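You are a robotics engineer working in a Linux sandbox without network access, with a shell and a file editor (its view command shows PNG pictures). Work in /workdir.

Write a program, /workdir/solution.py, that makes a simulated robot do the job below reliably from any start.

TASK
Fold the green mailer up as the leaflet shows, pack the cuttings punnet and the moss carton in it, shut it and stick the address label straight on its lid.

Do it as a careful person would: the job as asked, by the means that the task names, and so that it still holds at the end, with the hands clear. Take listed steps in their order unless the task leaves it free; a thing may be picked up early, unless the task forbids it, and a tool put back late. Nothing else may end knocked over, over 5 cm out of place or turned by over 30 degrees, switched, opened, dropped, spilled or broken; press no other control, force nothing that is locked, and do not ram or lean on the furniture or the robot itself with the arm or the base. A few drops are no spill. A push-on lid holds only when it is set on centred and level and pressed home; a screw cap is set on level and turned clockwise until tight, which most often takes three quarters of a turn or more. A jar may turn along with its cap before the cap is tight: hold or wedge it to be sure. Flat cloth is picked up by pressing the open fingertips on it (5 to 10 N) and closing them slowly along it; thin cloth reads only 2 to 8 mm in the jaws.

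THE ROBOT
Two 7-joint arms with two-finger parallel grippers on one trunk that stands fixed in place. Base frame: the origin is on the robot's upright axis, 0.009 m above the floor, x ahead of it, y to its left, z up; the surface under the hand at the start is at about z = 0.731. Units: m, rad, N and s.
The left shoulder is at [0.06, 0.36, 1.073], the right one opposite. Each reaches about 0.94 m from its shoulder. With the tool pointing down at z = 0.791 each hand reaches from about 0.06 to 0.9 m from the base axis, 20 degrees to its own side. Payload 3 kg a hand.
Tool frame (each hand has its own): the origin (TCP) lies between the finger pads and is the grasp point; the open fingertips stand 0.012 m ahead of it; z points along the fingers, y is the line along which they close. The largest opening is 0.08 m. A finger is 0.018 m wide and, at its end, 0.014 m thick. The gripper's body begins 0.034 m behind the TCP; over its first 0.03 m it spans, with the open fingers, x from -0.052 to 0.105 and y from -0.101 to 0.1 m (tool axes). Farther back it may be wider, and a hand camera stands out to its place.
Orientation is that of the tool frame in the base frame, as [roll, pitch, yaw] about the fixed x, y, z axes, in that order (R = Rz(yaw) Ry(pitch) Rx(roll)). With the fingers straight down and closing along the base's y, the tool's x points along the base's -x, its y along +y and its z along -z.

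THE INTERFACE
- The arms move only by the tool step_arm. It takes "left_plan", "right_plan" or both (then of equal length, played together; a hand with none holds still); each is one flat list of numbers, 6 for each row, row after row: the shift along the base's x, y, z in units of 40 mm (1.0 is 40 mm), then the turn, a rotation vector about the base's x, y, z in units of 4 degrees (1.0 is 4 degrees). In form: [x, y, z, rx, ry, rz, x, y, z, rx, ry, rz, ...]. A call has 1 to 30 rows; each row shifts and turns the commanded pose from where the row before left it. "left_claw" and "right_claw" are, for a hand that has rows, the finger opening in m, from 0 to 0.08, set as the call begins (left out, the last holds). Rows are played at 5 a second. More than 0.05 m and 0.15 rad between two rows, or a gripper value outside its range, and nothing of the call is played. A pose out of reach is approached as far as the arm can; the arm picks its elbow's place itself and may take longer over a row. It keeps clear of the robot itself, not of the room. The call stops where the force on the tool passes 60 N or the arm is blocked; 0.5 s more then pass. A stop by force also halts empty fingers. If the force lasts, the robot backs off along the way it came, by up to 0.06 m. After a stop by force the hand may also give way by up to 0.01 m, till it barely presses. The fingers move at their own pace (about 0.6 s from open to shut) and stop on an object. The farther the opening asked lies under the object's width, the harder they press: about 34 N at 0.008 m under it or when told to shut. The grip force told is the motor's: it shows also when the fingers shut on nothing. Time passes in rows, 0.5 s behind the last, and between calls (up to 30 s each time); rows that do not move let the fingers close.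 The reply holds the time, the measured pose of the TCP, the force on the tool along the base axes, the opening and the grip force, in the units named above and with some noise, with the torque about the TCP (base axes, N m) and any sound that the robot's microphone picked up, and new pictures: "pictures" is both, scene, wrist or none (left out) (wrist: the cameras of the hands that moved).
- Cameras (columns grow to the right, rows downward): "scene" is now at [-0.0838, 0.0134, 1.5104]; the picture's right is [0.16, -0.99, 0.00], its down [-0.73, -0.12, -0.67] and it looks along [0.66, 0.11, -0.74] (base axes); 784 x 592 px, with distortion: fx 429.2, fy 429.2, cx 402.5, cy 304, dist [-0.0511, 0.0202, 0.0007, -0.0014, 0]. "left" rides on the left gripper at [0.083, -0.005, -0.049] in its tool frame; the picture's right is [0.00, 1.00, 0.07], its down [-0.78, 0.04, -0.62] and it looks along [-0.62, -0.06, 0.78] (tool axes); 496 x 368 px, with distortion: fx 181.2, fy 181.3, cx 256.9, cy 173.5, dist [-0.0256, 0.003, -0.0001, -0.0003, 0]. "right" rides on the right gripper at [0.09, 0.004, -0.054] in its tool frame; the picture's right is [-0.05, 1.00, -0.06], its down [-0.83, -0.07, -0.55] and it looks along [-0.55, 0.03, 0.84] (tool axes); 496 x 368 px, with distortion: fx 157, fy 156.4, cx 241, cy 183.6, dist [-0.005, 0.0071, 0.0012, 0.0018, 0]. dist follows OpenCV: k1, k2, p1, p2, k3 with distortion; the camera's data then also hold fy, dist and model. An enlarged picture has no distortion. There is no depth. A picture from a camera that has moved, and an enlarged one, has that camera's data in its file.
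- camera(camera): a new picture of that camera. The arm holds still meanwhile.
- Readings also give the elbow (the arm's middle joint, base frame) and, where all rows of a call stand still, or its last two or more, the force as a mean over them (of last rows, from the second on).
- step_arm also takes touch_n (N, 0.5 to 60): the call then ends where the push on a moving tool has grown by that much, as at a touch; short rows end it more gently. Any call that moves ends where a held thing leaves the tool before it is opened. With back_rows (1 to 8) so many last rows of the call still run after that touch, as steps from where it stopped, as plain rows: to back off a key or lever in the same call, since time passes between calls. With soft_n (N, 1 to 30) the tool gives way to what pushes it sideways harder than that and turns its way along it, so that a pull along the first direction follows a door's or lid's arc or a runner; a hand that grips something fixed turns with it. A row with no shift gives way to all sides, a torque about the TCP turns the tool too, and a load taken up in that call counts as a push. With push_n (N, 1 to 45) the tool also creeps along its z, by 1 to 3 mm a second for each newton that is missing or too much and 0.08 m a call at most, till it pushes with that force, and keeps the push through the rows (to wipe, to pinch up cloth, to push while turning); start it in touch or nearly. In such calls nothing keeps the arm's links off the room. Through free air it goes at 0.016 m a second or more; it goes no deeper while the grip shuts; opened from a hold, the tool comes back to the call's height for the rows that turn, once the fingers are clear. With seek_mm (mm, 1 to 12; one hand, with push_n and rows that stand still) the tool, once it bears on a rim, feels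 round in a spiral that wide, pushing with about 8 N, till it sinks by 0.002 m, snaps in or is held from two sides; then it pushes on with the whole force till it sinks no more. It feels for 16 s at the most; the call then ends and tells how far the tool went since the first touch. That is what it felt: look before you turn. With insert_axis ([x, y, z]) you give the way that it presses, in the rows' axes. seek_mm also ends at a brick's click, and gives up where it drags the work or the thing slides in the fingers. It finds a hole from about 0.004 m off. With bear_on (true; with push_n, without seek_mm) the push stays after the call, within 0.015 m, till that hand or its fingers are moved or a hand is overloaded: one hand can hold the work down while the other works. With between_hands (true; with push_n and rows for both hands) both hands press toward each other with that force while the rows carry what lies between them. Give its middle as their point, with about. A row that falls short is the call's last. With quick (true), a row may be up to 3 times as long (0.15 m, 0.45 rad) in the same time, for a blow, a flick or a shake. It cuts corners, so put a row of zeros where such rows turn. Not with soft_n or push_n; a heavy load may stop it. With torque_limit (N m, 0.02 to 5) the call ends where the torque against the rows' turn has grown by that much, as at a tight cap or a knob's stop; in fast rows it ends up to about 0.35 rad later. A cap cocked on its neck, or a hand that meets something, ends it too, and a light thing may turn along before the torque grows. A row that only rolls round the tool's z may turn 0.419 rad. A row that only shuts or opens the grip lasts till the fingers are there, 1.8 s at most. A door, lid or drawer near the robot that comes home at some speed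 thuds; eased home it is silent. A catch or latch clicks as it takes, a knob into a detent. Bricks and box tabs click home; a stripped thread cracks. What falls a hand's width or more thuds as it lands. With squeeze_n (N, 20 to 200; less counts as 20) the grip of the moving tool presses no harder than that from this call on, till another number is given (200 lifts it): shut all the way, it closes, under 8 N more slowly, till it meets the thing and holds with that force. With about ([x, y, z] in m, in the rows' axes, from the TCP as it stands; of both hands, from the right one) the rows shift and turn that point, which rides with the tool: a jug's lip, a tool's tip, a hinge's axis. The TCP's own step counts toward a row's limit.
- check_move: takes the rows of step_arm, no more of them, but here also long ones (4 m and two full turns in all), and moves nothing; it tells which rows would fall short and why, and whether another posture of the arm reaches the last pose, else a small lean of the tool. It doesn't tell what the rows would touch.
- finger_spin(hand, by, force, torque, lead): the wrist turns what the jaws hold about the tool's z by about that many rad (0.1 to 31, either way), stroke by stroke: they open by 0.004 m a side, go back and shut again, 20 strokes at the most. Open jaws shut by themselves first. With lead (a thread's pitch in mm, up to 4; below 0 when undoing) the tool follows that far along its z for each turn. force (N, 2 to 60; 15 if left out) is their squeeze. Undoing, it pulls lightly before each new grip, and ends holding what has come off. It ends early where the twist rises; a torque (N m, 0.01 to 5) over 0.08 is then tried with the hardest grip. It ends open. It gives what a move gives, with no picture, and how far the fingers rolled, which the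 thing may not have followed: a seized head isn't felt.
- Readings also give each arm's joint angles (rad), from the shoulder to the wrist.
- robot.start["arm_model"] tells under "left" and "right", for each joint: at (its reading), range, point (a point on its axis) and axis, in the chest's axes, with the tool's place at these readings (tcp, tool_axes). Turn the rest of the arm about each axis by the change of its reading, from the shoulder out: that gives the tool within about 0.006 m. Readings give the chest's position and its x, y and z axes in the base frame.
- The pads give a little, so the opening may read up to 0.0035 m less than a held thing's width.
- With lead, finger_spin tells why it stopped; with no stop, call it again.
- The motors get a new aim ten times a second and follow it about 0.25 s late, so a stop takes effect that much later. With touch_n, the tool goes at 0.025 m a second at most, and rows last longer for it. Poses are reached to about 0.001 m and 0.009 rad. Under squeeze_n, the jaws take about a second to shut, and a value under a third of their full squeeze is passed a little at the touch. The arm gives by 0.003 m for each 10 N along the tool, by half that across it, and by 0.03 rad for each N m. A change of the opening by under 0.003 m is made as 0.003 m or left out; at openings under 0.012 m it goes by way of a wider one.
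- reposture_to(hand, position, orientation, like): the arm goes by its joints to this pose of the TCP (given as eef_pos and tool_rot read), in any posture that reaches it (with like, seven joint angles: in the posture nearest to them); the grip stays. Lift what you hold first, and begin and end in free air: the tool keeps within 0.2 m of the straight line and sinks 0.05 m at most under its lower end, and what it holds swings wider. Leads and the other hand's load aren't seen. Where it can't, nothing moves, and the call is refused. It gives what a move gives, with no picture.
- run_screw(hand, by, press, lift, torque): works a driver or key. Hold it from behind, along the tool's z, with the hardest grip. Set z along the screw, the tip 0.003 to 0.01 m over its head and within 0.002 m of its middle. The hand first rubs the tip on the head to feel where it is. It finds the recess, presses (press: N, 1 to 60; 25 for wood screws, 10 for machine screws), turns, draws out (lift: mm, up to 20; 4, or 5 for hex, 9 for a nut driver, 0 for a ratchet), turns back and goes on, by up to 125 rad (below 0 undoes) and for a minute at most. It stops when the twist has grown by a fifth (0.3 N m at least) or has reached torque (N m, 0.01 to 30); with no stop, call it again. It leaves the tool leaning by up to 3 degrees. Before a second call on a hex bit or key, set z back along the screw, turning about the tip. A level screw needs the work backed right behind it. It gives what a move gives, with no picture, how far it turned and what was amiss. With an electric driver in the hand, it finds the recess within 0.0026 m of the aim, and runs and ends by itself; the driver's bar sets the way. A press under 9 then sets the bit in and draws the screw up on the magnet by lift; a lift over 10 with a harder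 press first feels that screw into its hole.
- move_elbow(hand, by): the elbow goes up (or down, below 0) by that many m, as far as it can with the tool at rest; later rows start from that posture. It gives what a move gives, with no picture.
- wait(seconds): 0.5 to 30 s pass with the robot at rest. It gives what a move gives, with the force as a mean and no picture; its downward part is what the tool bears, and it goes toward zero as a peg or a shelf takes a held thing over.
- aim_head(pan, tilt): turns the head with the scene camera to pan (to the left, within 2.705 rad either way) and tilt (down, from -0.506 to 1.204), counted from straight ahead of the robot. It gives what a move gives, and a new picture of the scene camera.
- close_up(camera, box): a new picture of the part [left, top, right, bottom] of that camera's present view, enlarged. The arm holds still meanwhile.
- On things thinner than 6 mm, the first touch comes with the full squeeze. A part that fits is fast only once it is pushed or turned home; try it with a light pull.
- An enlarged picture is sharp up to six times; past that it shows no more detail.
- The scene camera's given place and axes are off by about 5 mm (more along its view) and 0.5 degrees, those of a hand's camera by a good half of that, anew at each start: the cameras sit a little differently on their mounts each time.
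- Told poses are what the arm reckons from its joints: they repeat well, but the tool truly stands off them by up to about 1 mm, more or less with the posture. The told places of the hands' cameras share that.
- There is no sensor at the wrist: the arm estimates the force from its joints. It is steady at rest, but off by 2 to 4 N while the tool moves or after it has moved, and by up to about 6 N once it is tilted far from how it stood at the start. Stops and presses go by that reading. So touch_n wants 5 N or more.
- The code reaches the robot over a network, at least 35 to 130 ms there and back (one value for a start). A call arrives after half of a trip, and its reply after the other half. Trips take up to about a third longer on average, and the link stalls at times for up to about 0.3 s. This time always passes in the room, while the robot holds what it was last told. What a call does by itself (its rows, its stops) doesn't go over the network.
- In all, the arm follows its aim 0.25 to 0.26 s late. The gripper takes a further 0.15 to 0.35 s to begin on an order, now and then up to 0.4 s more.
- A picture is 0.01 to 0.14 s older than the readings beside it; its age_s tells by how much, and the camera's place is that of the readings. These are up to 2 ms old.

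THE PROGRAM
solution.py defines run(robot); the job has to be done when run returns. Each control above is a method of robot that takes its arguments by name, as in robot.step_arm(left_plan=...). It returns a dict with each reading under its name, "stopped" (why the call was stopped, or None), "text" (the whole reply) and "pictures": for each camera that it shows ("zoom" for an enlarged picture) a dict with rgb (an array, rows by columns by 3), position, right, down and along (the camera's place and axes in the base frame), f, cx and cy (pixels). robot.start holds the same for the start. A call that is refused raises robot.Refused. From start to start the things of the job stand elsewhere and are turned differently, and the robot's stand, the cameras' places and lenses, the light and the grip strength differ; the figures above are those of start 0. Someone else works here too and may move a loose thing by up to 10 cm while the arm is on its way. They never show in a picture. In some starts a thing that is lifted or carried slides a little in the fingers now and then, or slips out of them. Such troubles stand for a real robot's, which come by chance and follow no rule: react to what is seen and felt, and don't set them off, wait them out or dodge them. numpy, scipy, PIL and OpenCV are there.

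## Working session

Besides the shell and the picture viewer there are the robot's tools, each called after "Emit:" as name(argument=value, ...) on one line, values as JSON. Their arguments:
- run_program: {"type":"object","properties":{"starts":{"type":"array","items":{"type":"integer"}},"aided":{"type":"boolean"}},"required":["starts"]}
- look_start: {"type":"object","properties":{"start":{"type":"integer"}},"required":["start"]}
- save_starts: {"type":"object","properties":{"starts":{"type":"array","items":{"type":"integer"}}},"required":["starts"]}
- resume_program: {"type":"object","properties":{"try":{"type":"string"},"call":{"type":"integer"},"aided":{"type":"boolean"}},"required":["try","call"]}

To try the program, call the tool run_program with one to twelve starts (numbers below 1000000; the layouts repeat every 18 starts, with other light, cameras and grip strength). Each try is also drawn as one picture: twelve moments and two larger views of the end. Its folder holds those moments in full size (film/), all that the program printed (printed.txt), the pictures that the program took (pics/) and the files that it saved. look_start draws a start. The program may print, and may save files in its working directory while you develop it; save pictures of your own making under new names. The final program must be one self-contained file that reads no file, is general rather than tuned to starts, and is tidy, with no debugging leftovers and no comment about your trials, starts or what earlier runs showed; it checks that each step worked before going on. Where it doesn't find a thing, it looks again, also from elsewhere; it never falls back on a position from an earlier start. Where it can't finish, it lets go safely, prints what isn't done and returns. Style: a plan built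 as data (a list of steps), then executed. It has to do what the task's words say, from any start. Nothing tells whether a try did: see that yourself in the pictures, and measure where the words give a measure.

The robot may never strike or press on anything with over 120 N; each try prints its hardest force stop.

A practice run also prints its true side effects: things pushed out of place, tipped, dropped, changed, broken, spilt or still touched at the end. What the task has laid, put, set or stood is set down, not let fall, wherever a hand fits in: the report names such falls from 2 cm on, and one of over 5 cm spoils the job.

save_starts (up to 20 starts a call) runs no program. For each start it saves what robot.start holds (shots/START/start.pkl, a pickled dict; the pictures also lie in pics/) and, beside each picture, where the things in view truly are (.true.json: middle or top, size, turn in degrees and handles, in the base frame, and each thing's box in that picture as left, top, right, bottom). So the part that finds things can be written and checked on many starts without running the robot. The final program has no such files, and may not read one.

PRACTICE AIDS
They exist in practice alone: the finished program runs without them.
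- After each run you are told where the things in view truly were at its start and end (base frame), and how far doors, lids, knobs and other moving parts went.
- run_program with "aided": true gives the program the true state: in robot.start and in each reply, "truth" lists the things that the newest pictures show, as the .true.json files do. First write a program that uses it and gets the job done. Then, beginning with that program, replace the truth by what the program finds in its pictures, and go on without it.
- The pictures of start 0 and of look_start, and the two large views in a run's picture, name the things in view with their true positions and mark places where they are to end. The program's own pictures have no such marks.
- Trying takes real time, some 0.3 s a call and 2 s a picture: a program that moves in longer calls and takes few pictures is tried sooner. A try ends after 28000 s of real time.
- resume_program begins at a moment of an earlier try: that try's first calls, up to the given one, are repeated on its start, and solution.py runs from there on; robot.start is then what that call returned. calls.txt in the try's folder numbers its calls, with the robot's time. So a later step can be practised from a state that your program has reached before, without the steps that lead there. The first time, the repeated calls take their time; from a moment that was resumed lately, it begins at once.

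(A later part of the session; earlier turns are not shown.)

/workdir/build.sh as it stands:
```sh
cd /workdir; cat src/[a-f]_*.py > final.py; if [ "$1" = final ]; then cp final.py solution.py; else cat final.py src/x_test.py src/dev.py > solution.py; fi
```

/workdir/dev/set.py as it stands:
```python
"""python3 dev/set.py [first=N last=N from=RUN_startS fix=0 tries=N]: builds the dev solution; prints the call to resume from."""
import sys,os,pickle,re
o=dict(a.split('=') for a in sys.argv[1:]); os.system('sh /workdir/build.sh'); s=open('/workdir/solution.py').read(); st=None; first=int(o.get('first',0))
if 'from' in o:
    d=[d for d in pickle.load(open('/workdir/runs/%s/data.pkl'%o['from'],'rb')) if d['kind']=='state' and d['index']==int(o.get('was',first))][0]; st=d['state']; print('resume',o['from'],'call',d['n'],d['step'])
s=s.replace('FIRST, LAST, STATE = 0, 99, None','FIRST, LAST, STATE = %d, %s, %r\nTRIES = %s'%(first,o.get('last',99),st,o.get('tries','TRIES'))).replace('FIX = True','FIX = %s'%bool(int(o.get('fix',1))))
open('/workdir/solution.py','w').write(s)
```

```bash
cd /workdir && cat src/e_steps.py
```

```text
# ---------------------------------------------------------------- holding the mailer

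def sideways(hand, lean=78):
    """Axes of a hand that points at the mailer's end almost level, its camera on top."""
    return tool(outward(hand) + 180, lean_x=SIDE[hand] * lean)


def hold_panel(job, hand, y):
    """Presses a flat panel onto the table with a hand that leans back, out of the other one's way."""
    touching = job.box.pose(SIDE[hand] * 34, y, CARD + 5.5, tool(FRONT, lean_y=38))
    job.arms.go(hand, raised(touching, 40))
    job.arms.go(hand, raised(touching, 6), speed=STEADY)
    job.arms.go(hand, raised(touching, -8), speed=SLOW)


def hold_base(job, hand):
    job.park(hand, FRONT, jaws=64)
    hold_panel(job, hand, 15)


def hold_back_wall(job, hand):
    hold_panel(job, hand, 78)


def hold_flap(job, hand):
    """Presses the flat side flap on this hand's side onto the table."""
    job.park(hand, jaws=70)
    touching = job.box.pose(SIDE[hand] * 160, 0, CARD + 3.6, tool(outward(hand), lean_x=SIDE[hand] * 24))
    job.arms.go(hand, raised(touching, 100), raised(touching, 60))
    job.arms.go(hand, raised(touching, 6), speed=STEADY)
    job.arms.go(hand, raised(touching, -10), speed=SLOW)


def hold_front(job, hand):
    """Takes the front wall between the fingers, which sets it upright and the mailer square to the hand."""
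    arms, side = job.arms, SIDE[hand]
    job.park(OTHER[hand], FRONT)
    job.park(hand, jaws=44)
    job.look()
    pose = job.box.pose(side * 35, -HALF_DEPTH, 47, tool(outward(hand), side * 42))
    wide = shifted(pose, job.box.axes @ [0, -8, 0])
    arms.go(hand, raised(backed(wide, 40), 50), backed(wide, 40))
    arms.go(hand, wide, speed=STEADY)
    arms.go(hand, pose, speed=SLOW, jaws=16)
    if not 1 < arms.grip(hand, 0) < 6:
        raise Trouble('the front wall is not between the fingers')


def shove(job, hand, distance):
    """Pushes the box along by its side wall with both fingertips, which also sets it square to the hand."""
    def at(x, z):
        return job.box.pose(SIDE[hand] * x, -8, z, sideways(hand))

    job.arms.go(hand, at(113, 89), at(113, 59), jaws=54)
    job.box = job.box.moved(-SIDE[hand] * distance)
    job.arms.go(hand, at(91.5, 59), speed=STEADY / 2)
    job.arms.go(hand, at(97, 59), at(97, 81), speed=STEADY)


def hold_end(job, hand):
    """Pushes the finished side wall to a known place, then presses on its narrow top, clear of the lid's way."""
    job.look()
    shove(job, hand, 5)
    touching = job.box.pose(SIDE[hand] * 83, -8, 75, sideways(hand))
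    job.arms.go(hand, raised(touching, 6), speed=STEADY)
    job.arms.go(hand, raised(touching, -8), speed=SLOW)


# ---------------------------------------------------------------- folding

LID_HINGE = vec(52.5, 64.5)
SETTLING = 10
WAY = {'front wall': -1, 'back wall': 1}


def pusher(job, hand, x, corner, way, below, lean, aside):
    """Pose of a shut hand whose side lies against a card's edge (y, z) from the front (-1) or from behind (+1)."""
    camera, half = (0, FINGER) if hand == 'right' else (FRONT, 9)
    if hand == 'right':
        aside = max(aside, np.interp(gap(job.box, RIGHT_SHOULDER), [660, 760], [0, 20]))
    out, z = half * heading(-lean) - below * heading(90 - lean)
    return job.box.pose(x, corner[0] + way * out, corner[1] + z, tool(camera, aside, way * lean))


def wall_point(way, angle, reach):
    """The point (y, z) on the outer face of the front (-1) or back (+1) wall that lies this far from its hinge."""
    return (vec(HALF_DEPTH, CARD / 2) + reach * heading(angle) + CARD / 2 * heading(angle - 90)) * [way, 1]


def scoop(job, hand, wall, angle):
    """Lifts the overhanging front edge with the side of the fingers, so that the mailer bends at this wall's crease."""
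    arms, hinge = job.arms, vec(-WAY[wall] * HALF_DEPTH, 0)
    edge = wall_point(1, job.angles['front wall'], WALL) - hinge
    first = azimuth(edge)

    def at(bend, overlap):
        corner = ((np.linalg.norm(edge) - overlap) * heading(bend) + hinge) * [-1, 1]
        return pusher(job, hand, 67, corner, -1, 15, 15 + corner[1] / 20, 8 if wall == 'back wall' else 0)

    arms.go(hand, raised(at(first, -14), 110), at(first, -14))
    arms.go(hand, *[at(bend, 5) for bend in sweep(first, angle)], speed=STEADY)
    arms.wait(4)
    arms.go(hand, *[at(bend, 5) for bend in sweep(angle, first + 20, 10)], at(first + 15, -20), speed=2 * STEADY)
    arms.go(hand, raised(arms.aim[hand], 50))


def crease_walls(job, hand):
    """Gives the front and the back wall a first bend, so that a finger can get under them."""
    walls = dict.fromkeys(WAY, (0, 55))
    job.park(hand, jaws=0)
    job.look(walls)
    if job.angles['front wall'] < 25:
        scoop(job, hand, 'front wall', 75)
        job.look(walls)
        job.check('front wall', 25)
    if job.angles['back wall'] < 15:
        job.take_hold(hold_back_wall, OTHER[hand])
        job.look(walls)
        scoop(job, hand, 'back wall', 77)
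    job.take_hold(hold_flap, hand)
    job.park(OTHER[hand], FRONT, jaws=0)
    job.look(walls)
    job.check('back wall', 15)


def raise_wall(job, hand, wall):
    """Folds the creased wall well over and holds it there, so that it springs back to nearly upright."""
    arms, way = job.arms, WAY[wall]
    length, x, leans, aside = (WALL + LID + TUCK, -20, (0, 15), -20) if way > 0 else (WALL, 45, (15, 0), 0)

    def at(angle, reach, below):
        lean = np.interp(angle, [45, 100], leans)
        if angle > 90 - lean:
            reach, below = reach - below, 0
        return pusher(job, hand, x, wall_point(way, angle, reach), way, below, lean, np.interp(angle, [45, 100], [0, aside]))

    job.park(hand, FRONT if way > 0 else None, jaws=0)
    job.look({wall: (0, 100)})
    job.check(wall, 15)
    rest = job.angles[wall]
    beside = at(min(rest, 50), length + 14, 15)
    arms.go(hand, raised(beside, 90), beside)
    arms.go(hand, *[at(a, length - np.interp(a, [min(rest, 50), 70], [4, 1]), 15) for a in sweep(min(rest, 50), 126)],
            at(126, 52, 0), speed=2 * STEADY)
    arms.go(hand, at(132, 52, 0), at(140, 52, 0), at(150, 52, 0), speed=SLOW)
    arms.wait(SETTLING)
    arms.go(hand, at(126, 52, 0), *[at(a, length, 15) for a in sweep(122, 66, 10)], speed=2 * STEADY)
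    arms.go(hand, raised(arms.aim[hand], 60))
    job.park(hand)
    job.look({wall: (20, 100)})
    job.check(wall, 68)


def fold_ears(job, hand):
    """Hooks each ear at this end round with one finger, then holds both well in till their creases settle."""
    arms, side, ears = job.arms, SIDE[hand], (hand + ' front ear', hand + ' back ear')

    def at(x, y):
        return job.box.pose(side * x, y, 25, sideways(hand, np.interp(x, [110, 150], [55, 44])))

    job.park(hand, FRONT - side * 30, jaws=80)
    job.look()
    arms.go(hand, raised(at(152, 40), 60))
    for way in (1, -1):
        arms.go(hand, at(150, way * 40), jaws=80)
        arms.go(hand, at(120, way * 40), speed=STEADY)
        arms.go(hand, at(118, way * 30), at(113, way * 16), at(102, way * 7), speed=STEADY / 2, jaws=26)
        arms.wait(2)
        arms.go(hand, at(150, way * 16), speed=2 * STEADY)
    arms.go(hand, at(150, 0), jaws=80)
    arms.go(hand, at(116, 0), speed=STEADY)
    arms.go(hand, at(100, 0), at(60, 0), speed=STEADY / 2, jaws=52)
    arms.wait(SETTLING)
    arms.go(hand, at(100, 0), speed=STEADY / 2, jaws=30)
    arms.go(hand, at(150, 0), raised(at(150, 0), 60))
    job.look(dict.fromkeys(ears, (0, 110)))
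    for ear in ears:
        job.check(ear, 70)


def right_back_wall(job, hand):
    """Nudges the back wall forward, since a crease stays where it was last pushed to."""
    arms = job.arms

    def at(angle):
        return pusher(job, hand, -20, wall_point(1, angle, WALL + LID + TUCK), 1, 20, 0, 0)

    job.park(hand, FRONT, jaws=0)
    arms.go(hand, raised(arms.aim[hand], 110), raised(at(58), 90), at(58))
    arms.go(hand, *map(at, sweep(58, 94)), *map(at, sweep(94, 76)), speed=2 * STEADY)
    arms.go(hand, raised(at(76), 60))
    job.angles['back wall'] = 86


def roll_side(job, hand):
    """Raises the side wall at this end and rolls its inner half over the ears till its tab clicks into the base."""
    arms, side, holder = job.arms, SIDE[hand], OTHER[hand]
    job.look({'front wall': (85, 95)})
    box, flat = job.box, arms.aim[holder]

    def at(corner, lean, offset, skew=0):
        """The pose in which the point of the fingertips that lies so far inward of their middle is at (x, z)."""
        x, z = corner + offset * heading(-lean)
        return box.pose(side * x, -20 - skew / 2, z, tool(FRONT - side * skew, side * lean))

    def lifting(angle, overlap):
        lean = np.interp(angle, [0, 30], [10, 20])
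        edge = vec(HALF_LENGTH, 0) + (SIDE_FLAP - overlap) * heading(angle)
        corner = edge - np.interp(angle, [0, 90], [14, 20]) * heading(90 - lean)
        return at(np.maximum(corner, [0, 6.5]), lean, FINGER, np.interp(angle, [40, 80], [15, 0]))

    def rolling(angle):
        hinge = vec(HALF_LENGTH, WALL + CARD / 2) + 7 * heading(90 + angle / 2)
        corner = hinge + np.interp(angle, [120, 160], [37, 32]) * heading(90 + angle) + CARD / 2 * heading(angle)
        lean = np.interp(angle, [100, 180], [20, 3])
        jaws = (HALF_LENGTH + CARD / 2 - corner[0]) / heading(lean)[0] if angle > 90 else 47
        return at(corner, lean, jaws / 2 + np.interp(angle, [20, 70], [FINGER, 0])), jaws

    pivot, tilt = box.world([-side * HALF_LENGTH, 0, 0]), spin(box.axes @ [0, -side * 4.5, 0])
    arms.go(holder, (pivot + tilt @ (flat[0] - pivot), tilt @ flat[1]), speed=SLOW)
    arms.go(hand, raised(lifting(9, -14), 60), jaws=0)
    arms.go(hand, lifting(9, -14), speed=STEADY)
    arms.go(hand, *[lifting(a, 4) for a in sweep(9, 30)], speed=STEADY)
    arms.move({hand: [lifting(a, 4) for a in sweep(33, 100)], holder: [flat]}, STEADY)
    arms.go(hand, rolling(10)[0], jaws=47)
    arms.go(hand, *[rolling(a)[0] for a in sweep(10, 100)], speed=STEADY / 2)
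    arms.heard = ''
    for angle in (120, 135, 150, 160, 170, 180):
        pose, jaws = rolling(angle)
        arms.go(hand, pose, pose, speed=STEADY, jaws=jaws if angle < 180 else 0)
    arms.grip(hand, 0)
    arms.grip(hand, 30)
    arms.go(hand, raised(pose, 55), speed=2 * STEADY)
    if 'click' not in arms.heard:
        raise Trouble('the tab did not click')
    arms.grip(hand, 0)
    arms.go(hand, raised(pose, 40), speed=STEADY)
    arms.go(hand, raised(pose, 28), speed=SLOW)
    arms.go(hand, raised(pose, 70))
    job.angles.update({hand + ' ' + crease: 90 for crease in ('outer wall', 'wall top', 'inner wall')})


def fold_wing(job, hand):
    """Pushes the wing round with one finger and squeezes it against the lid till its crease settles."""
    arms, side, wing = job.arms, SIDE[hand], hand + ' lid wing'

    def at(angle):
        reach = 44 if angle <= 90 else 44 - FINGER
        x, y = vec(WING_HINGE, LID_HINGE[0] + 2) + reach * heading(-angle) + CARD / 2 * heading(90 - angle)
        jaws = 52 if angle < 120 else LID_HINGE[0] + 2 + CARD / 2 - y
        axes = sideways(hand, np.interp(angle, [45, 120], [68, 78]))
        return job.box.pose(side * (x + 2), y + jaws / 2 + (FINGER if angle <= 90 else 0), 100, axes), jaws

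    job.park(hand, FRONT - side * 30, jaws=52)
    job.look()
    behind = shifted(at(0)[0], job.box.axes @ [0, 14, 0])
    arms.go(hand, backed(behind, 90), backed(behind, 30))
    arms.go(hand, behind, speed=2 * STEADY)
    arms.go(hand, *[at(a)[0] for a in (*sweep(0, 90), *sweep(91, 119))], speed=STEADY / 2)
    for angle in (135, 150, 165, 140, 119):
        pose, jaws = at(angle)
        arms.go(hand, pose, pose, speed=STEADY, jaws=jaws)
        if angle > 160:
            arms.wait(SETTLING)
    arms.go(hand, backed(pose, 50), speed=STEADY)
    job.look({wing: (0, 120)})
    job.check(wing, 80)


def draw_near(job, hand):
    """Pushes the box along the table's edge to the packing place."""
    distance = job.box.local(job.packing.origin)[0] - 10
    if distance > 10:
        job.park(OTHER[hand])
        job.look()
        shove(job, hand, distance)


def flap_point(lid, flap, reach):
    """The point (y, z) of the tuck flap this far from its crease; both angles count forward from straight up."""
    return LID_HINGE + LID * heading(90 + lid) + reach * heading(90 + lid + flap)


def open_lid(job, hand):
    """Takes the lid far back by its tuck flap, which creases the flap and makes room for packing."""
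    arms = job.arms

    def at(part):
        lid, flap = rest + part * ((-90, 115) - rest)
        point = flap_point(lid, flap, 38)
        return job.box.pose(SIDE[hand] * 20, *point, tool(outward(hand), SIDE[hand] * 20, -lid - flap))

    job.park(hand, jaws=50)
    job.look()
    rest = vec(job.angles['lid'] + job.angles['back wall'] - 90, job.angles['tuck flap'])
    arms.go(hand, raised(arms.aim[hand], 100), backed(at(0), 45))
    arms.go(hand, at(0), speed=STEADY)
    if not 1 < arms.grip(hand, 0) < 6:
        raise Trouble('the tuck flap is not between the fingers')
    arms.go(hand, *map(at, np.linspace(0, 1, 16)), speed=STEADY)
    arms.wait(SETTLING)
    arms.go(hand, *map(at, np.linspace(1, 0.6, 7)), speed=STEADY)
    job.angles.update({'lid': -54, 'tuck flap': 68})
    arms.grip(hand, 40)
    arms.go(hand, backed(arms.aim[hand], 45))
    job.park(hand)
    job.look({'lid': (-70, 0), 'tuck flap': (0, 90)})
    job.check('lid', -90, -35)


def shut_lid(job, hand):
    """Brings the lid over by its tuck flap, which the front finger curls inside the front wall, and presses it home."""
    arms, jaws = job.arms, 55

    def at(corner, lean, offset):
        """The pose in which the point of the fingertips that lies so far in front of their middle is at (y, z)."""
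        y, z = corner + offset * heading(lean) + 3 * heading(90 + lean)
        return job.box.pose(SIDE[hand] * 8, y, z, tool(outward(hand), SIDE[hand] * 20, -lean))

    def curling(lid):
        flap = np.interp(lid, [-30, 40], [62, 112])
        outer = FINGER if lid + flap < 90 else 0
        corner = flap_point(lid, flap, 31 + outer) + CARD / 2 * heading(lid + flap)
        return at(corner, np.interp(lid, [-50, -30], [25, 15]), jaws / 2 + outer)

    job.park(hand, jaws=jaws)
    job.look({'lid': (-70, 90), 'tuck flap': (40, 100)})
    job.take_hold(hold_end, OTHER[hand])
    rest = min(job.angles['lid'] - 5, 40)
    behind = shifted(curling(rest), job.box.axes @ [0, 20, 0])
    arms.go(hand, raised(arms.aim[hand], 80), raised(behind, 50))
    arms.go(hand, behind, speed=2 * STEADY)
    arms.go(hand, *map(curling, sweep(rest, 66, 4)), speed=STEADY)
    for opening, lean, corner in ((63, 8, (10.9, 84.7)), (71, 2, (9.5, 81.8))):
        arms.go(hand, at(vec(*corner), lean, -opening / 2), speed=SLOW, jaws=opening)
    job.take_hold()
    home = at(vec(6, WALL + CARD), 0, -opening / 2)
    arms.go(hand, home, raised(home, -6), speed=SLOW)
    arms.wait(SETTLING)
    arms.go(hand, raised(home, 14), speed=SLOW)
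    job.park(hand)
    job.angles.update(dict.fromkeys(('lid', 'tuck flap'), 90))
    job.look({'lid': (30, 90)})
    job.check('lid', 84)


# ---------------------------------------------------------------- packing and labelling

LABEL_PLACE = vec(22, 0, WALL + CARD)
PEELING, PINNING = tool(180, lean_y=-57), turn('z', 45) @ tool(0, 30)
PINNING_ROOM = rim(oblong(0, 115, 0, 122))


def pack(job, hand, name):
    """Takes the thing by its long sides and sets it down in the middle of the box, on what is there already."""
    arms, height = job.arms, LOOKS[name].height
    room = job.bench.clearance(job.shapes('feeder') + [(job.box, part) for part in OPEN_BOX])
    place = hover(job, name, lambda seen: grasp_frame(room, seen))
    frame = grasp_frame(room, place)
    grasp = frame.pose(0, 0, height - 12, tool(0))
    arms.go(hand, raised(grasp, 20))
    if arms.go(hand, grasp, speed=STEADY / 2, touch_n=8):
        raise Trouble('the fingers came down on something')
    arms.grip(hand, 0, squeeze_n=20)
    width = arms.grip(hand, 0)
    if not 30 < width < 52:
        raise Trouble('the %s is not between the fingers' % name)
    floor = CARD + sum(LOOKS[below].height for below in job.packed)
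    goal = job.box.pose(-frame.local(place.origin)[0], 2, max(22, floor + height - 12), tool(outward(hand)))
    arms.go(hand, frame.pose(0, 0, 108, tool(0)), speed=2 * STEADY, carrying=True)
    arms.go(hand, *arms.flight(hand, raised(goal, 130)), raised(goal, 70), speed=2 * STEADY, carrying=True)
    arms.go(hand, raised(goal, 10), speed=STEADY / 2, carrying=True)
    arms.go(hand, goal, speed=SLOW, carrying=True)
    arms.grip(hand, width + 8)
    arms.go(hand, raised(goal, 70), speed=STEADY)
    arms.go(hand, raised(goal, 140), squeeze_n=200)
    job.packed.append(name)
    job.look({'lid': (-75, -30)})


def set_clear(job, hand):
    """Slides the shut box to where the left arm is not cramped in front of it and the right hand has room behind it."""
    room, outline = job.bench.clearance(job.shapes('feeder')), rim(OPEN_BOX[0])

    def lacking(frame):
        return max(430 - gap(frame, LEFT_SHOULDER), 12 - room(frame, PINNING_ROOM), 12 - room(frame, outline))

    def toll(frame):
        tight = min(room(frame, outline), job.bench.inset(frame, outline).min())
        return max(0, 12 - tight) + abs(frame.yaw - job.box.yaw)

    job.park(hand)
    job.look()
    places = route(job.box, toll, lacking, 10, 5)
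    if len(places) > 1:
        slide(job, hand, [place.moved(yaw=outward(hand)) for place in places], WALL + CARD, 3, 60)
        job.box = places[-1]


def stick_label(job, hand):
    """Peels the label off its feeder and lays it on the lid; the other hand pins it so that it leaves the fingers."""
    arms, helper = job.arms, OTHER[hand]
    job.park(hand)
    job.look()
    job.stand_aside(helper)
    feeder = job.places['feeder'].moved(z=LOOKS['feeder'].height)
    label = job.eyes.find(job.eyes.close_up(feeder, 130), 'label', feeder, (40, 40))
    if label is None:
        job.search_table('feeder')
        raise Trouble('the label is not where it was seen')
    arms.go(hand, *arms.flight(hand, label.pose(0, -70, 110, tool(180))), label.pose(0, -65, 60, PEELING), jaws=28)
    arms.go(hand, label.pose(0, -58, 6, PEELING), speed=STEADY)
    arms.go(hand, label.pose(0, -27, 6, PEELING), speed=STEADY / 2)
    arms.grip(hand, 0)
    arms.go(hand, *[label.pose(0, y, z, PEELING) for y, z in ((-32, 12), (-42, 27), (-60, 50))], speed=SLOW)
    lid = job.box.moved(*LABEL_PLACE)
    arms.go(hand, raised(arms.aim[hand], 30), lid.pose(0, -14, 90, PEELING), lid.pose(0, -14, 60, PEELING), speed=2 * STEADY)
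    job.park(helper, jaws=0)
    arms.go(hand, *[lid.pose(0, y, z, PEELING) for y, z in ((-14, 44), (-16, 35), (-21, 24), (-25, 14))], speed=SLOW)
    pin = lid.pose(-2, 27, 4.5, PINNING)
    arms.go(helper, (lid.world([130, 90, 85]), pin[1]), raised(pin, 30))
    arms.go(helper, raised(pin, 5), speed=STEADY)
    arms.go(helper, raised(pin, -6), speed=SLOW)
    arms.grip(hand, 8)
    arms.go(hand, lid.pose(0, -29, 16, PEELING), lid.pose(0, -50, 16, PEELING), speed=SLOW)
    arms.go(helper, backed(pin, 50), speed=2 * STEADY)
    job.park(helper)
    job.stand_aside(helper)
    arms.go(hand, lid.pose(0, -40, 50, PEELING), lid.pose(30, 0, 80, tool(180, 35, -25)), lid.pose(0, 20, 90, tool(180)))
    job.park(hand)


def press_label(job, hand):
    """Dabs the label down all over, and sees that it lies straight on a shut lid."""
    def seen():
        job.park(hand, jaws=0)
        job.look()
        lid = job.box.moved(z=LABEL_PLACE[2])
        label = job.eyes.find(job.eyes.close_up(lid, 130), 'label', lid, (70, 40))
        if label is None:
            raise Trouble('the label is not on the lid')
        return label

    arms, label = job.arms, seen()
    arms.go(hand, label.pose(0, 0, 60, tool(outward(hand))))
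    for y, x in itertools.product((24, 0, -24), (0, -16, 16)):
        dab = label.pose(x, y, 0, tool(outward(hand)))
        arms.go(hand, raised(dab, 5), speed=STEADY)
        arms.go(hand, raised(dab, -6), raised(dab, 5), speed=SLOW)
    if abs(wrapped(seen().yaw - job.box.yaw)) > 8:
        raise Trouble('the label is not straight')
    job.check('lid', 84)
```

```bash
cd /workdir && cat src/f_plan.py src/dev.py dev/sub.py mont.py dev/util.py
```

```text
# ---------------------------------------------------------------- the plan

# A step: what it is called, what does it with which arguments, and how which hand holds the mailer meanwhile.
Step = namedtuple('Step', 'name action arguments hold', defaults=[(), ()])
PLAN = [
    Step('find the things', survey),
    Step('choose where to work', choose_places),
    Step('make room at the punnet', make_room, ['punnet']),
    Step('make room at the carton', make_room, ['carton']),
    Step('bring the mailer to the edge', bring_to_edge),
    Step('tune the cameras', tune_cameras),
    Step('crease the front and back walls', crease_walls, ['right'], (hold_base, 'left')),
    Step('raise the back wall', raise_wall, ['left', 'back wall'], (hold_flap, 'right')),
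    Step('raise the front wall', raise_wall, ['right', 'front wall'], (hold_flap, 'left')),
    Step('fold the right ears in', fold_ears, ['right'], (hold_flap, 'left')),
    Step('fold the left ears in', fold_ears, ['left'], (hold_flap, 'right')),
    Step('set the back wall upright', right_back_wall, ['left'], (hold_flap, 'right')),
    Step('roll the right wall in', roll_side, ['right'], (hold_front, 'left')),
    Step('roll the left wall in', roll_side, ['left'], (hold_front, 'right')),
    Step('fold the left wing', fold_wing, ['left'], (hold_front, 'right')),
    Step('fold the right wing', fold_wing, ['right'], (hold_end, 'left')),
    Step('draw the box near', draw_near, ['left']),
    Step('fold the tuck flap', open_lid, ['right'], (hold_end, 'left')),
    Step('pack the punnet', pack, ['right', 'punnet'], (hold_end, 'left')),
    Step('pack the carton', pack, ['right', 'carton'], (hold_end, 'left')),
    Step('shut the lid', shut_lid, ['right']),
    Step('set the box clear', set_clear, ['left']),
    Step('stick the label on', stick_label, ['left']),
    Step('press the label down', press_label, ['left']),
]
TRIES = 3


def withdraw(job):
    """Lets go of the mailer with the working hand, then with the holding one, and takes both out of the way."""
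    hands = (OTHER[job.hold[1]], job.hold[1]) if job.hold else HANDS
    low = [hand for hand in hands if job.box and job.box.local(job.arms.aim[hand][0])[2] < 240]
    job.hold = None
    for move, hand in [*itertools.product((job.let_go, job.park), low), *itertools.product([job.stand_aside], hands)]:
        try:
            move(hand)
        except (Trouble, job.robot.Refused) as trouble:
            print('The %s hand is hindered: %s' % (hand, trouble))


def attempt(job, step):
    for _ in range(TRIES):
        try:
            job.take_hold(*step.hold)
            step.action(job, *step.arguments)
            return True
        except (Trouble, job.robot.Refused) as trouble:
            print('Could not %s: %s' % (step.name, trouble))
            withdraw(job)
    return False


def run(robot):
    job = Job(robot)
    for index, step in enumerate(PLAN):
        if not attempt(job, step):
            print('Not done: ' + ', '.join(left.name for left in PLAN[index:]) + '.')
            return
    job.stand_aside(*HANDS)
    print('The mailer is folded, packed, shut and labelled.')


# ======================================================== dev hooks
import pickle, time
FIX = True
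FIRST, LAST, STATE = 0, 99, None
NAMES = {'mailer': 'green mailer', 'punnet': 'cuttings punnet', 'carton': 'moss carton', 'feeder': 'address label', 'label': 'address label'}
DEV = {'T': {}, 'fresh': set(), 'n': 0, 'pic': 0, 'data': [], 'was': {}, 't': 0, 'fmax': {h: 0 for h in HANDS}}


def log(*a):
    with open('log.txt', 'a') as f:
        print('%d %.0fs' % (DEV['n'], DEV['t']), *a, file=f)


def short(k):
    return ''.join(w[0] for w in k.split())


class Listen:
    def __init__(self, robot):
        self.r = robot

    def __getattr__(self, name):
        f = getattr(self.r, name)
        if name in ('start', 'Refused'):
            return f

        def call(**kw):
            DEV['n'] += 1
            r = f(**kw)
            DEV['t'] = r.get('time_s', DEV['t'])
            if name == 'step_arm':
                DEV['fresh'] = set()
                for h in HANDS:
                    DEV['fmax'][h] = max(DEV['fmax'][h], round(np.linalg.norm(r[h + '_force'])))
            for t in r.get('truth') or []:
                k = t['name'].replace('green mailer ', ''); DEV['T'][k] = t; DEV['fresh'].add(k)
            if r.get('pictures'):
                DEV['pic'] += 1
                for c, p in r['pictures'].items():
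                    p['file'] = '%03d_%s' % (DEV['pic'], c)
            for l in r.get('text', '').split('\n'):
                if re.search('heard|out of reach|stopped', l) and not ('touch_n' in kw and 'touch' in l):
                    log('  >', l[:130])
            return r
        return call


def plain(f):
    return f and (f.origin.round(2).tolist(), round(f.yaw, 2))


def keep(kind, **kw):
    DEV['data'].append(dict(kind=kind, n=DEV['n'], step=DEV.get('step'), T={k: dict(v) for k, v in DEV['T'].items()}, fresh=set(DEV['fresh']), **kw))
    pickle.dump(DEV['data'], open('data.pkl', 'wb'))


_find, _look, _fit, _attempt, _run = Eyes.find, Job.look, Eyes.fit, attempt, run


def dev_fit(self, pictures, box, angles, leeway, calibrate=False):
    before = dict(self.errors)
    r = _fit(self, pictures, box, angles, leeway, calibrate)
    DEV['agree'] = r[2]
    if calibrate:
        keep('calib', files=[p.data['file'] for p in pictures], box=plain(box), errors=before)
        t = DEV['T'].get('green mailer')
        log('  calib %.2f' % r[2], t and ((r[0].origin - 1000 * vec(*t['centre'][:2], t['foot_top_z'][0])).round(1), round(wrapped(r[0].yaw - t['yaw']), 1)))
    return r


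def dev_find(self, picture, name, area, extent, *a, **kw):
    f, t = _find(self, picture, name, area, extent, *a, **kw), DEV['T'].get(NAMES[name])
    keep('find', file=picture.data['file'], name=name, area=plain(area), extent=extent, errors=dict(self.errors), found=plain(f))
    log('  find', name, picture.data['file'], f and '%.2f' % getattr(f, 'score', 0),
        *((f.local(1000 * vec(*t['centre']))[:2].round(), round(wrapped(t['yaw'] - f.yaw, 0, 180))) if f and t else ()))
    return f


def dev_look(self, worked=None):
    prior, angles, failed = plain(self.box), dict(self.angles), None
    try:
        _look(self, worked)
    except Trouble as e:
        failed = e
    keep('look', files=['%03d_%s' % (DEV['pic'] - 2 + i, c) for i, c in enumerate(CAMERAS)], box=prior, angles=angles, worked=worked, errors=dict(self.eyes.errors))
    T, out = DEV['T'], ''
    if 'green mailer' in DEV['fresh']:
        t = T['green mailer']
        d, dy = self.box.local(1000 * vec(*t['centre']))[:2], wrapped(t['yaw'] - self.box.yaw)
        out = 'd=%.1f,%.1f,%.1f%s' % (*d, dy, ' tilt%d' % t['tilt'] if t['tilt'] else '')
        if FIX and (np.abs(d).max() > 2.5 or abs(dy) > 1.5):
            self.box = Frame([*1000 * vec(*t['centre'][:2]), self.box.origin[2]], t['yaw']); out += '!'
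    for k in self.angles:
        now = T[k]['now'] if k in DEV['fresh'] else self.angles[k]
        bad = abs(now - self.angles[k]) > 6 and 'top' not in k and 'inner' not in k
        if bad or abs(now - DEV['was'].get(k, 0)) > 4:
            DEV['was'][k] = now; out += ' %s=%.0f' % (short(k), now) + ('(%.0f)' % self.angles[k] if bad else '' if k in DEV['fresh'] else '?')
        if bad and FIX:
            self.angles[k] = now
    log('  look %03d %.2f' % (DEV['pic'] - 2, DEV['agree']), out, 'FAILED' if failed else '')
    if failed and not (FIX and T):
        raise failed


def attempt(job, step):
    i = PLAN.index(step)
    if not FIRST <= i <= LAST:
        return True
    if i == FIRST and STATE:
        s = STATE; F = lambda p: p and Frame(*p)
        job.box, job.station, job.packing, job.angles, job.packed = F(s['box']), F(s['station']), F(s['packing']), s['angles'], s['packed']
        job.places = {k: F(v) for k, v in s['places'].items()}; job.eyes.errors = {k: vec(*v) for k, v in s['errors'].items()}
        job.hold = s['hold'] and (globals()[s['hold'][0]], s['hold'][1]); job.arms.aim = {h: (vec(*a[0]), vec(*a[1])) for h, a in s['aim'].items()}
        job.bench = Bench.__new__(Bench); job.bench.frame = F(s['table']); job.bench.clutter = cv2.imdecode(np.frombuffer(s['clutter'], np.uint8), 0)
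    DEV['step'] = step.name
    log('STEP', i, step.name, '| before:', *DEV['fmax'].values()); DEV['fmax'] = {h: 0 for h in HANDS}
    if job.bench:
        keep('state', index=i, state=dict(box=plain(job.box), station=plain(job.station), packing=plain(job.packing), angles={k: round(float(v), 1) for k, v in job.angles.items()}, packed=list(job.packed),
             places={k: plain(v) for k, v in job.places.items()}, errors={k: v.round(4).tolist() for k, v in job.eyes.errors.items()}, hold=job.hold and (job.hold[0].__name__, job.hold[1]),
             aim={h: (a[0].tolist(), a[1].tolist()) for h, a in job.arms.aim.items()}, table=plain(job.bench.frame), clutter=cv2.imencode('.png', job.bench.clutter)[1].tobytes()))
    return _attempt(job, step)


Eyes.find, Job.look, Eyes.fit = dev_find, dev_look, dev_fit
_print = print


def print(*a, **kw):
    _print(*a, **kw)
    if not kw:
        log('!!', *a)


def run(robot):
    robot = Listen(robot)
    if STATE:
        robot.r.start.update(robot.wait(seconds=0.5))
    _run(robot)
    log('END')
def sub(f,*pairs):
    f='/workdir/src/'+f; s=open(f).read()
    for a,b in zip(pairs[::2],pairs[1::2]):
        assert s.count(a)==1,(s.count(a),a); s=s.replace(a,b)
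    open(f,'w').write(s)
def put(f,start,end,text):
    f='/workdir/src/'+f; s=open(f).read(); a=s.index(start); b=s.index(end,a+1) if end else len(s); open(f,'w').write(s[:a]+text+s[b:])
import sys
from PIL import Image
def mont(files,out,cols=2,scale=1.0):
    ims=[Image.open(f).convert('RGB') if isinstance(f,str) else Image.fromarray(f) for f in files]
    w=max(i.size[0] for i in ims);h=max(i.size[1] for i in ims)
    rows=(len(ims)+cols-1)//cols
    W=Image.new('RGB',(w*cols,h*rows))
    for k,i in enumerate(ims): W.paste(i,(w*(k%cols),h*(k//cols)))
    if scale!=1: W=W.resize((int(W.size[0]*scale),int(W.size[1]*scale)),Image.LANCZOS)
    W.save(out)
if __name__=='__main__':
    mont(sys.argv[4:],sys.argv[1],int(sys.argv[2]),float(sys.argv[3]))
import sys, json, pickle, glob, numpy as np, cv2
sys.path.insert(0,'/workdir'); sys.path.insert(0,'/workdir/dev')
from PIL import Image
from mont import mont
def load(f):
    f=f.replace('.png','').replace('.json','')
    d=json.load(open(f+'.json'))
    d={k:(np.array(v) if isinstance(v,list) else v) for k,v in d.items()}
    d['rgb']=np.array(Image.open(f+'.png').convert('RGB'))
    return d
def truth0(s):
    seen={}
    for c in ['scene','left','right']:
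        for t in json.load(open(f'/workdir/shots/{s}/pics/000_{c}.true.json'))['things']: seen[t['name']]=t
    return seen
```

```bash
cd /workdir && python3 dev/set.py last=6 tries=1 && python3 -c "import ast;ast.parse(open('solution.py').read())" && nproc && free -g
```

```text
2
               total        used        free      shared  buff/cache   available
Mem:               3           0           3           0           0           3
Swap:              0           0           0
```

Emit:
run_program(starts=[1,0,5], aided=true)

```text
start 1: the program ran to its end; ended at 163 s after 108 calls; force stops 0; side effects: none; picture: runs/037_start1/film.png
truly, at the start (base frame, m): green mailer middle [0.487, 0.145, 0.736], turned -99.0 degrees; cuttings punnet middle [0.497, -0.423, 0.746], turned -39.0 degrees; green mailer inside top [0.491, 0.144, 0.738], turned -99.0 degrees; moss carton middle [0.371, -0.183, 0.743], turned 68.0 degrees; address label middle [0.491, -0.254, 0.81], turned -81.0 degrees; label feeder middle [0.536, -0.247, 0.772], turned -81.0 degrees; mailer leaflet middle [0.689, -0.357, 0.876], turned -103.0 degrees; light switch rocker middle [0.873, 0.11, 1.188], turned to 7.0 degrees (shut -7.0, open 7.0); green mailer right inner wall middle [0.457, -0.042, 0.736], turned to -0.0 degrees (shut 90.0, open 0.0); green mailer back wall middle [0.57, 0.131, 0.736], turned to -0.0 degrees (shut 90.0, open 0.0); green mailer left back ear middle [0.585, 0.238, 0.736], turned to 0.0 degrees (shut 90.0, open 0.0); green mailer lid middle [0.65, 0.118, 0.736], turned to -0.0 degrees (shut 90.0, open 0.0); green mailer left lid wing middle [0.666, 0.217, 0.736], turned to 0.0 degrees (shut 90.0, open 0.0); green mailer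 right wall top middle [0.463, -0.008, 0.736], turned to -0.0 degrees (shut 90.0, open 0.0); clear pane middle [0.295, -0.527, 0.793], turned -138.0 degrees; green mailer left outer wall middle [0.507, 0.263, 0.736], turned to -0.0 degrees (shut 90.0, open 0.0)
truly, at the end (base frame, m): green mailer middle [0.478, 0.165, 0.736], turned -98.0 degrees; cuttings punnet middle [0.497, -0.423, 0.746], turned -39.0 degrees; green mailer inside top [0.482, 0.165, 0.738], turned -98.0 degrees; moss carton middle [0.352, -0.176, 0.743], turned 78.0 degrees; address label middle [0.491, -0.254, 0.81], turned -81.0 degrees; corner post middle [0.504, -0.581, 0.804], turned -102.0 degrees; mailer leaflet middle [0.689, -0.357, 0.876], turned -103.0 degrees; corner post middle [0.496, -0.618, 0.804], turned -102.0 degrees; corner post middle [0.488, -0.655, 0.804], turned -102.0 degrees; clear pane middle [0.349, -0.586, 0.793], turned -138.0 degrees; clear pane middle [0.323, -0.558, 0.793], turned -138.0 degrees; clear pane middle [0.374, -0.614, 0.793], turned -138.0 degrees; green mailer left inner wall middle [0.506, 0.352, 0.737], turned to -0.0 degrees (shut 90.0, open 0.0); clear pane middle [0.295, -0.527, 0.793], turned -138.0 degrees; label feeder middle [0.536, -0.247, 0.772], turned -81.0 degrees; green mailer left wall top middle [0.501, 0.318, 0.737], turned to 0.1 degrees (shut 90.0, open 0.0)
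truly, parts that move: light switch rocker turns from -7 (shut) to 7 (open) degrees: 7 at the start, 7 to 7 on the way, 7 at the end; green mailer right inner wall turns from 90 (shut) to 0 (open) degrees: -0 at the start, -0 to 0.3 on the way, 0.3 at the end; green mailer back wall turns from 90 (shut) to 0 (open) degrees: -0 at the start, -0 to 58.4 on the way, 23.8 at the end; green mailer left back ear turns from 90 (shut) to 0 (open) degrees: 0 at the start, 0 to 0 on the way, 0 at the end; green mailer lid turns from 90 (shut) to 0 (open) degrees: -0 at the start, -0.1 to 0.4 on the way, -0.1 at the end; green mailer left lid wing turns from 90 (shut) to 0 (open) degrees: 0 at the start, 0 to 0.1 on the way, 0.1 at the end; green mailer right wall top turns from 90 (shut) to 0 (open) degrees: -0 at the start, -0.3 to -0 on the way, -0.3 at the end; green mailer left outer wall turns from 90 (shut) to 0 (open) degrees: -0 at the start, -0 to 1.1 on the way, 0.6 at the end
The mailer is folded, packed, shut and labelled.

start 0: the program ran to its end; ended at 196 s after 137 calls; force stops 0; side effects: none; picture: runs/037_start0/film.png
truly, at the start (base frame, m): green mailer middle [0.658, 0.362, 0.733], turned 142.0 degrees; cuttings punnet middle [0.589, -0.063, 0.742], turned 52.0 degrees; green mailer inside top [0.656, 0.359, 0.734], turned 142.0 degrees; moss carton middle [0.621, -0.229, 0.74], turned -178.0 degrees; address label middle [0.699, -0.026, 0.807], turned -78.0 degrees; green mailer right back ear middle [0.523, 0.363, 0.733], turned to 0.0 degrees (shut 90.0, open 0.0); label feeder middle [0.743, -0.016, 0.769], turned -78.0 degrees; green mailer right lid wing middle [0.478, 0.293, 0.733], turned to 0.0 degrees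 (shut 90.0, open 0.0); green mailer right outer wall middle [0.563, 0.435, 0.733], turned to -0.0 degrees (shut 90.0, open 0.0); green mailer right wall top middle [0.536, 0.456, 0.733], turned to -0.0 degrees (shut 90.0, open 0.0); green mailer right inner wall middle [0.509, 0.477, 0.733], turned to -0.0 degrees (shut 90.0, open 0.0); clear pane middle [0.738, -0.352, 0.789], turned -47.0 degrees; clear pane middle [0.71, -0.378, 0.789], turned -47.0 degrees; clear pane middle [0.682, -0.404, 0.789], turned -47.0 degrees; green mailer back wall middle [0.607, 0.296, 0.733], turned to -0.0 degrees (shut 90.0, open 0.0); clear pane middle [0.652, -0.432, 0.789], turned -47.0 degrees
truly, at the end (base frame, m): green mailer middle [0.502, 0.258, 0.733], turned -72.0 degrees; cuttings punnet middle [0.589, -0.063, 0.742], turned 52.0 degrees; green mailer inside top [0.505, 0.259, 0.734], turned -72.0 degrees; moss carton middle [0.621, -0.229, 0.74], turned -178.0 degrees; address label middle [0.699, -0.026, 0.807], turned -78.0 degrees; green mailer left lid wing middle [0.617, 0.402, 0.778], turned to 0.1 degrees (shut 90.0, open 0.0); clear pane middle [0.652, -0.432, 0.789], turned -47.0 degrees; light switch rocker middle [0.867, 0.434, 1.184], turned to 7.0 degrees (shut -7.0, open 7.0); clear pane middle [0.682, -0.404, 0.789], turned -47.0 degrees; green mailer left back ear middle [0.543, 0.385, 0.745], turned to 0.0 degrees (shut 90.0, open 0.0); green mailer left inner wall middle [0.442, 0.437, 0.734], turned to 0.0 degrees (shut 90.0, open 0.0); green mailer left wall top middle [0.453, 0.405, 0.733], turned to 0.1 degrees (shut 90.0, open 0.0); green mailer tuck flap middle [0.716, 0.329, 0.81], turned to 0.0 degrees (shut 90.0, open 0.0); green mailer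 left outer wall middle [0.464, 0.372, 0.733], turned to 0.6 degrees (shut 90.0, open 0.0); green mailer lid middle [0.649, 0.307, 0.778], turned to -0.0 degrees (shut 90.0, open 0.0); clear pane middle [0.71, -0.378, 0.789], turned -47.0 degrees
truly, parts that move: green mailer right back ear turns from 90 (shut) to 0 (open) degrees: 0 at the start, 0 to 0.1 on the way, 0 at the end; green mailer right lid wing turns from 90 (shut) to 0 (open) degrees: 0 at the start, 0 to 0 on the way, 0 at the end; green mailer right outer wall turns from 90 (shut) to 0 (open) degrees: -0 at the start, -0 to 0.8 on the way, 0 at the end; green mailer right wall top turns from 90 (shut) to 0 (open) degrees: -0 at the start, -0.4 to 0.2 on the way, -0.4 at the end; green mailer right inner wall turns from 90 (shut) to 0 (open) degrees: -0 at the start, -0 to 0.4 on the way, 0.3 at the end; green mailer back wall turns from 90 (shut) to 0 (open) degrees: -0 at the start, -0 to 57.8 on the way, 23.8 at the end; light switch rocker turns from -7 (shut) to 7 (open) degrees: 7 at the start, 7 to 7 on the way, 7 at the end; green mailer right front ear turns from 90 (shut) to 0 (open) degrees: -0 at the start, -0 to -0 on the way, 0 at the end
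The mailer is folded, packed, shut and labelled.

start 5: the program ran to its end; ended at 235 s after 143 calls; force stops 0; side effects: none; picture: runs/037_start5/film.png
truly, at the start (base frame, m): green mailer middle [0.608, 0.361, 0.736], turned -168.0 degrees; cuttings punnet middle [0.576, 0.036, 0.745], turned -162.0 degrees; green mailer inside top [0.609, 0.357, 0.737], turned -168.0 degrees; moss carton middle [0.51, -0.251, 0.743], turned -84.0 degrees; address label middle [0.543, -0.083, 0.81], turned -71.0 degrees; label feeder middle [0.586, -0.068, 0.772], turned -71.0 degrees; green mailer right wall top middle [0.457, 0.328, 0.736], turned to -0.0 degrees (shut 90.0, open 0.0); green mailer right inner wall middle [0.424, 0.321, 0.736], turned to -0.0 degrees (shut 90.0, open 0.0); green mailer right outer wall middle [0.491, 0.336, 0.736], turned to -0.0 degrees (shut 90.0, open 0.0); green mailer right front ear middle [0.486, 0.418, 0.736], turned to -0.0 degrees (shut 90.0, open 0.0); green mailer right back ear middle [0.52, 0.259, 0.736], turned to 0.0 degrees (shut 90.0, open 0.0); green mailer front wall middle [0.591, 0.442, 0.736], turned to 0.0 degrees (shut 90.0, open 0.0); green mailer back wall middle [0.626, 0.28, 0.736], turned to -0.0 degrees (shut 90.0, open 0.0); green mailer right lid wing middle [0.545, 0.179, 0.736], turned to 0.0 degrees (shut 90.0, open 0.0); mailer leaflet middle [0.78, -0.138, 0.876], turned -89.0 degrees; green mailer tuck flap middle [0.659, 0.125, 0.736], turned to -0.0 degrees (shut 90.0, open 0.0)
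truly, at the end (base frame, m): green mailer middle [0.484, 0.267, 0.736], turned -87.0 degrees; cuttings punnet middle [0.442, -0.128, 0.745], turned 69.0 degrees; green mailer inside top [0.488, 0.267, 0.737], turned -87.0 degrees; moss carton middle [0.51, -0.251, 0.743], turned -84.0 degrees; address label middle [0.543, -0.083, 0.81], turned -71.0 degrees; clear pane middle [0.507, -0.448, 0.79], turned -116.0 degrees; clear pane middle [0.47, -0.43, 0.79], turned -116.0 degrees; clear pane middle [0.54, -0.464, 0.79], turned -116.0 degrees; clear pane middle [0.572, -0.48, 0.79], turned -116.0 degrees; corner post middle [0.648, -0.487, 0.801], turned -107.0 degrees; corner post middle [0.637, -0.522, 0.801], turned -107.0 degrees; corner post middle [0.659, -0.452, 0.801], turned -107.0 degrees; corner post middle [0.67, -0.417, 0.801], turned -107.0 degrees; green mailer left lid wing middle [0.634, 0.375, 0.782], turned to 0.1 degrees (shut 90.0, open 0.0); pane holder middle [0.521, -0.455, 0.747], turned -116.0 degrees; green mailer left back ear middle [0.558, 0.378, 0.748], turned to 0.0 degrees (shut 90.0, open 0.0)
truly, parts that move: green mailer right wall top turns from 90 (shut) to 0 (open) degrees: -0 at the start, -0.3 to 0.2 on the way, -0.3 at the end; green mailer right inner wall turns from 90 (shut) to 0 (open) degrees: -0 at the start, -0 to 0.3 on the way, 0.3 at the end; green mailer right outer wall turns from 90 (shut) to 0 (open) degrees: -0 at the start, -0 to 0.9 on the way, 0 at the end; green mailer right front ear turns from 90 (shut) to 0 (open) degrees: -0 at the start, -0 to -0 on the way, 0 at the end; green mailer right back ear turns from 90 (shut) to 0 (open) degrees: 0 at the start, 0 to 0 on the way, 0 at the end; green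 mailer front wall turns from 90 (shut) to 0 (open) degrees: 0 at the start, 0 to 68.2 on the way, 37 at the end; green mailer back wall turns from 90 (shut) to 0 (open) degrees: -0 at the start, -0 to 57.2 on the way, 23.9 at the end; green mailer right lid wing turns from 90 (shut) to 0 (open) degrees: 0 at the start, 0 to 0.1 on the way, 0.1 at the end
The mailer is folded, packed, shut and labelled.
```

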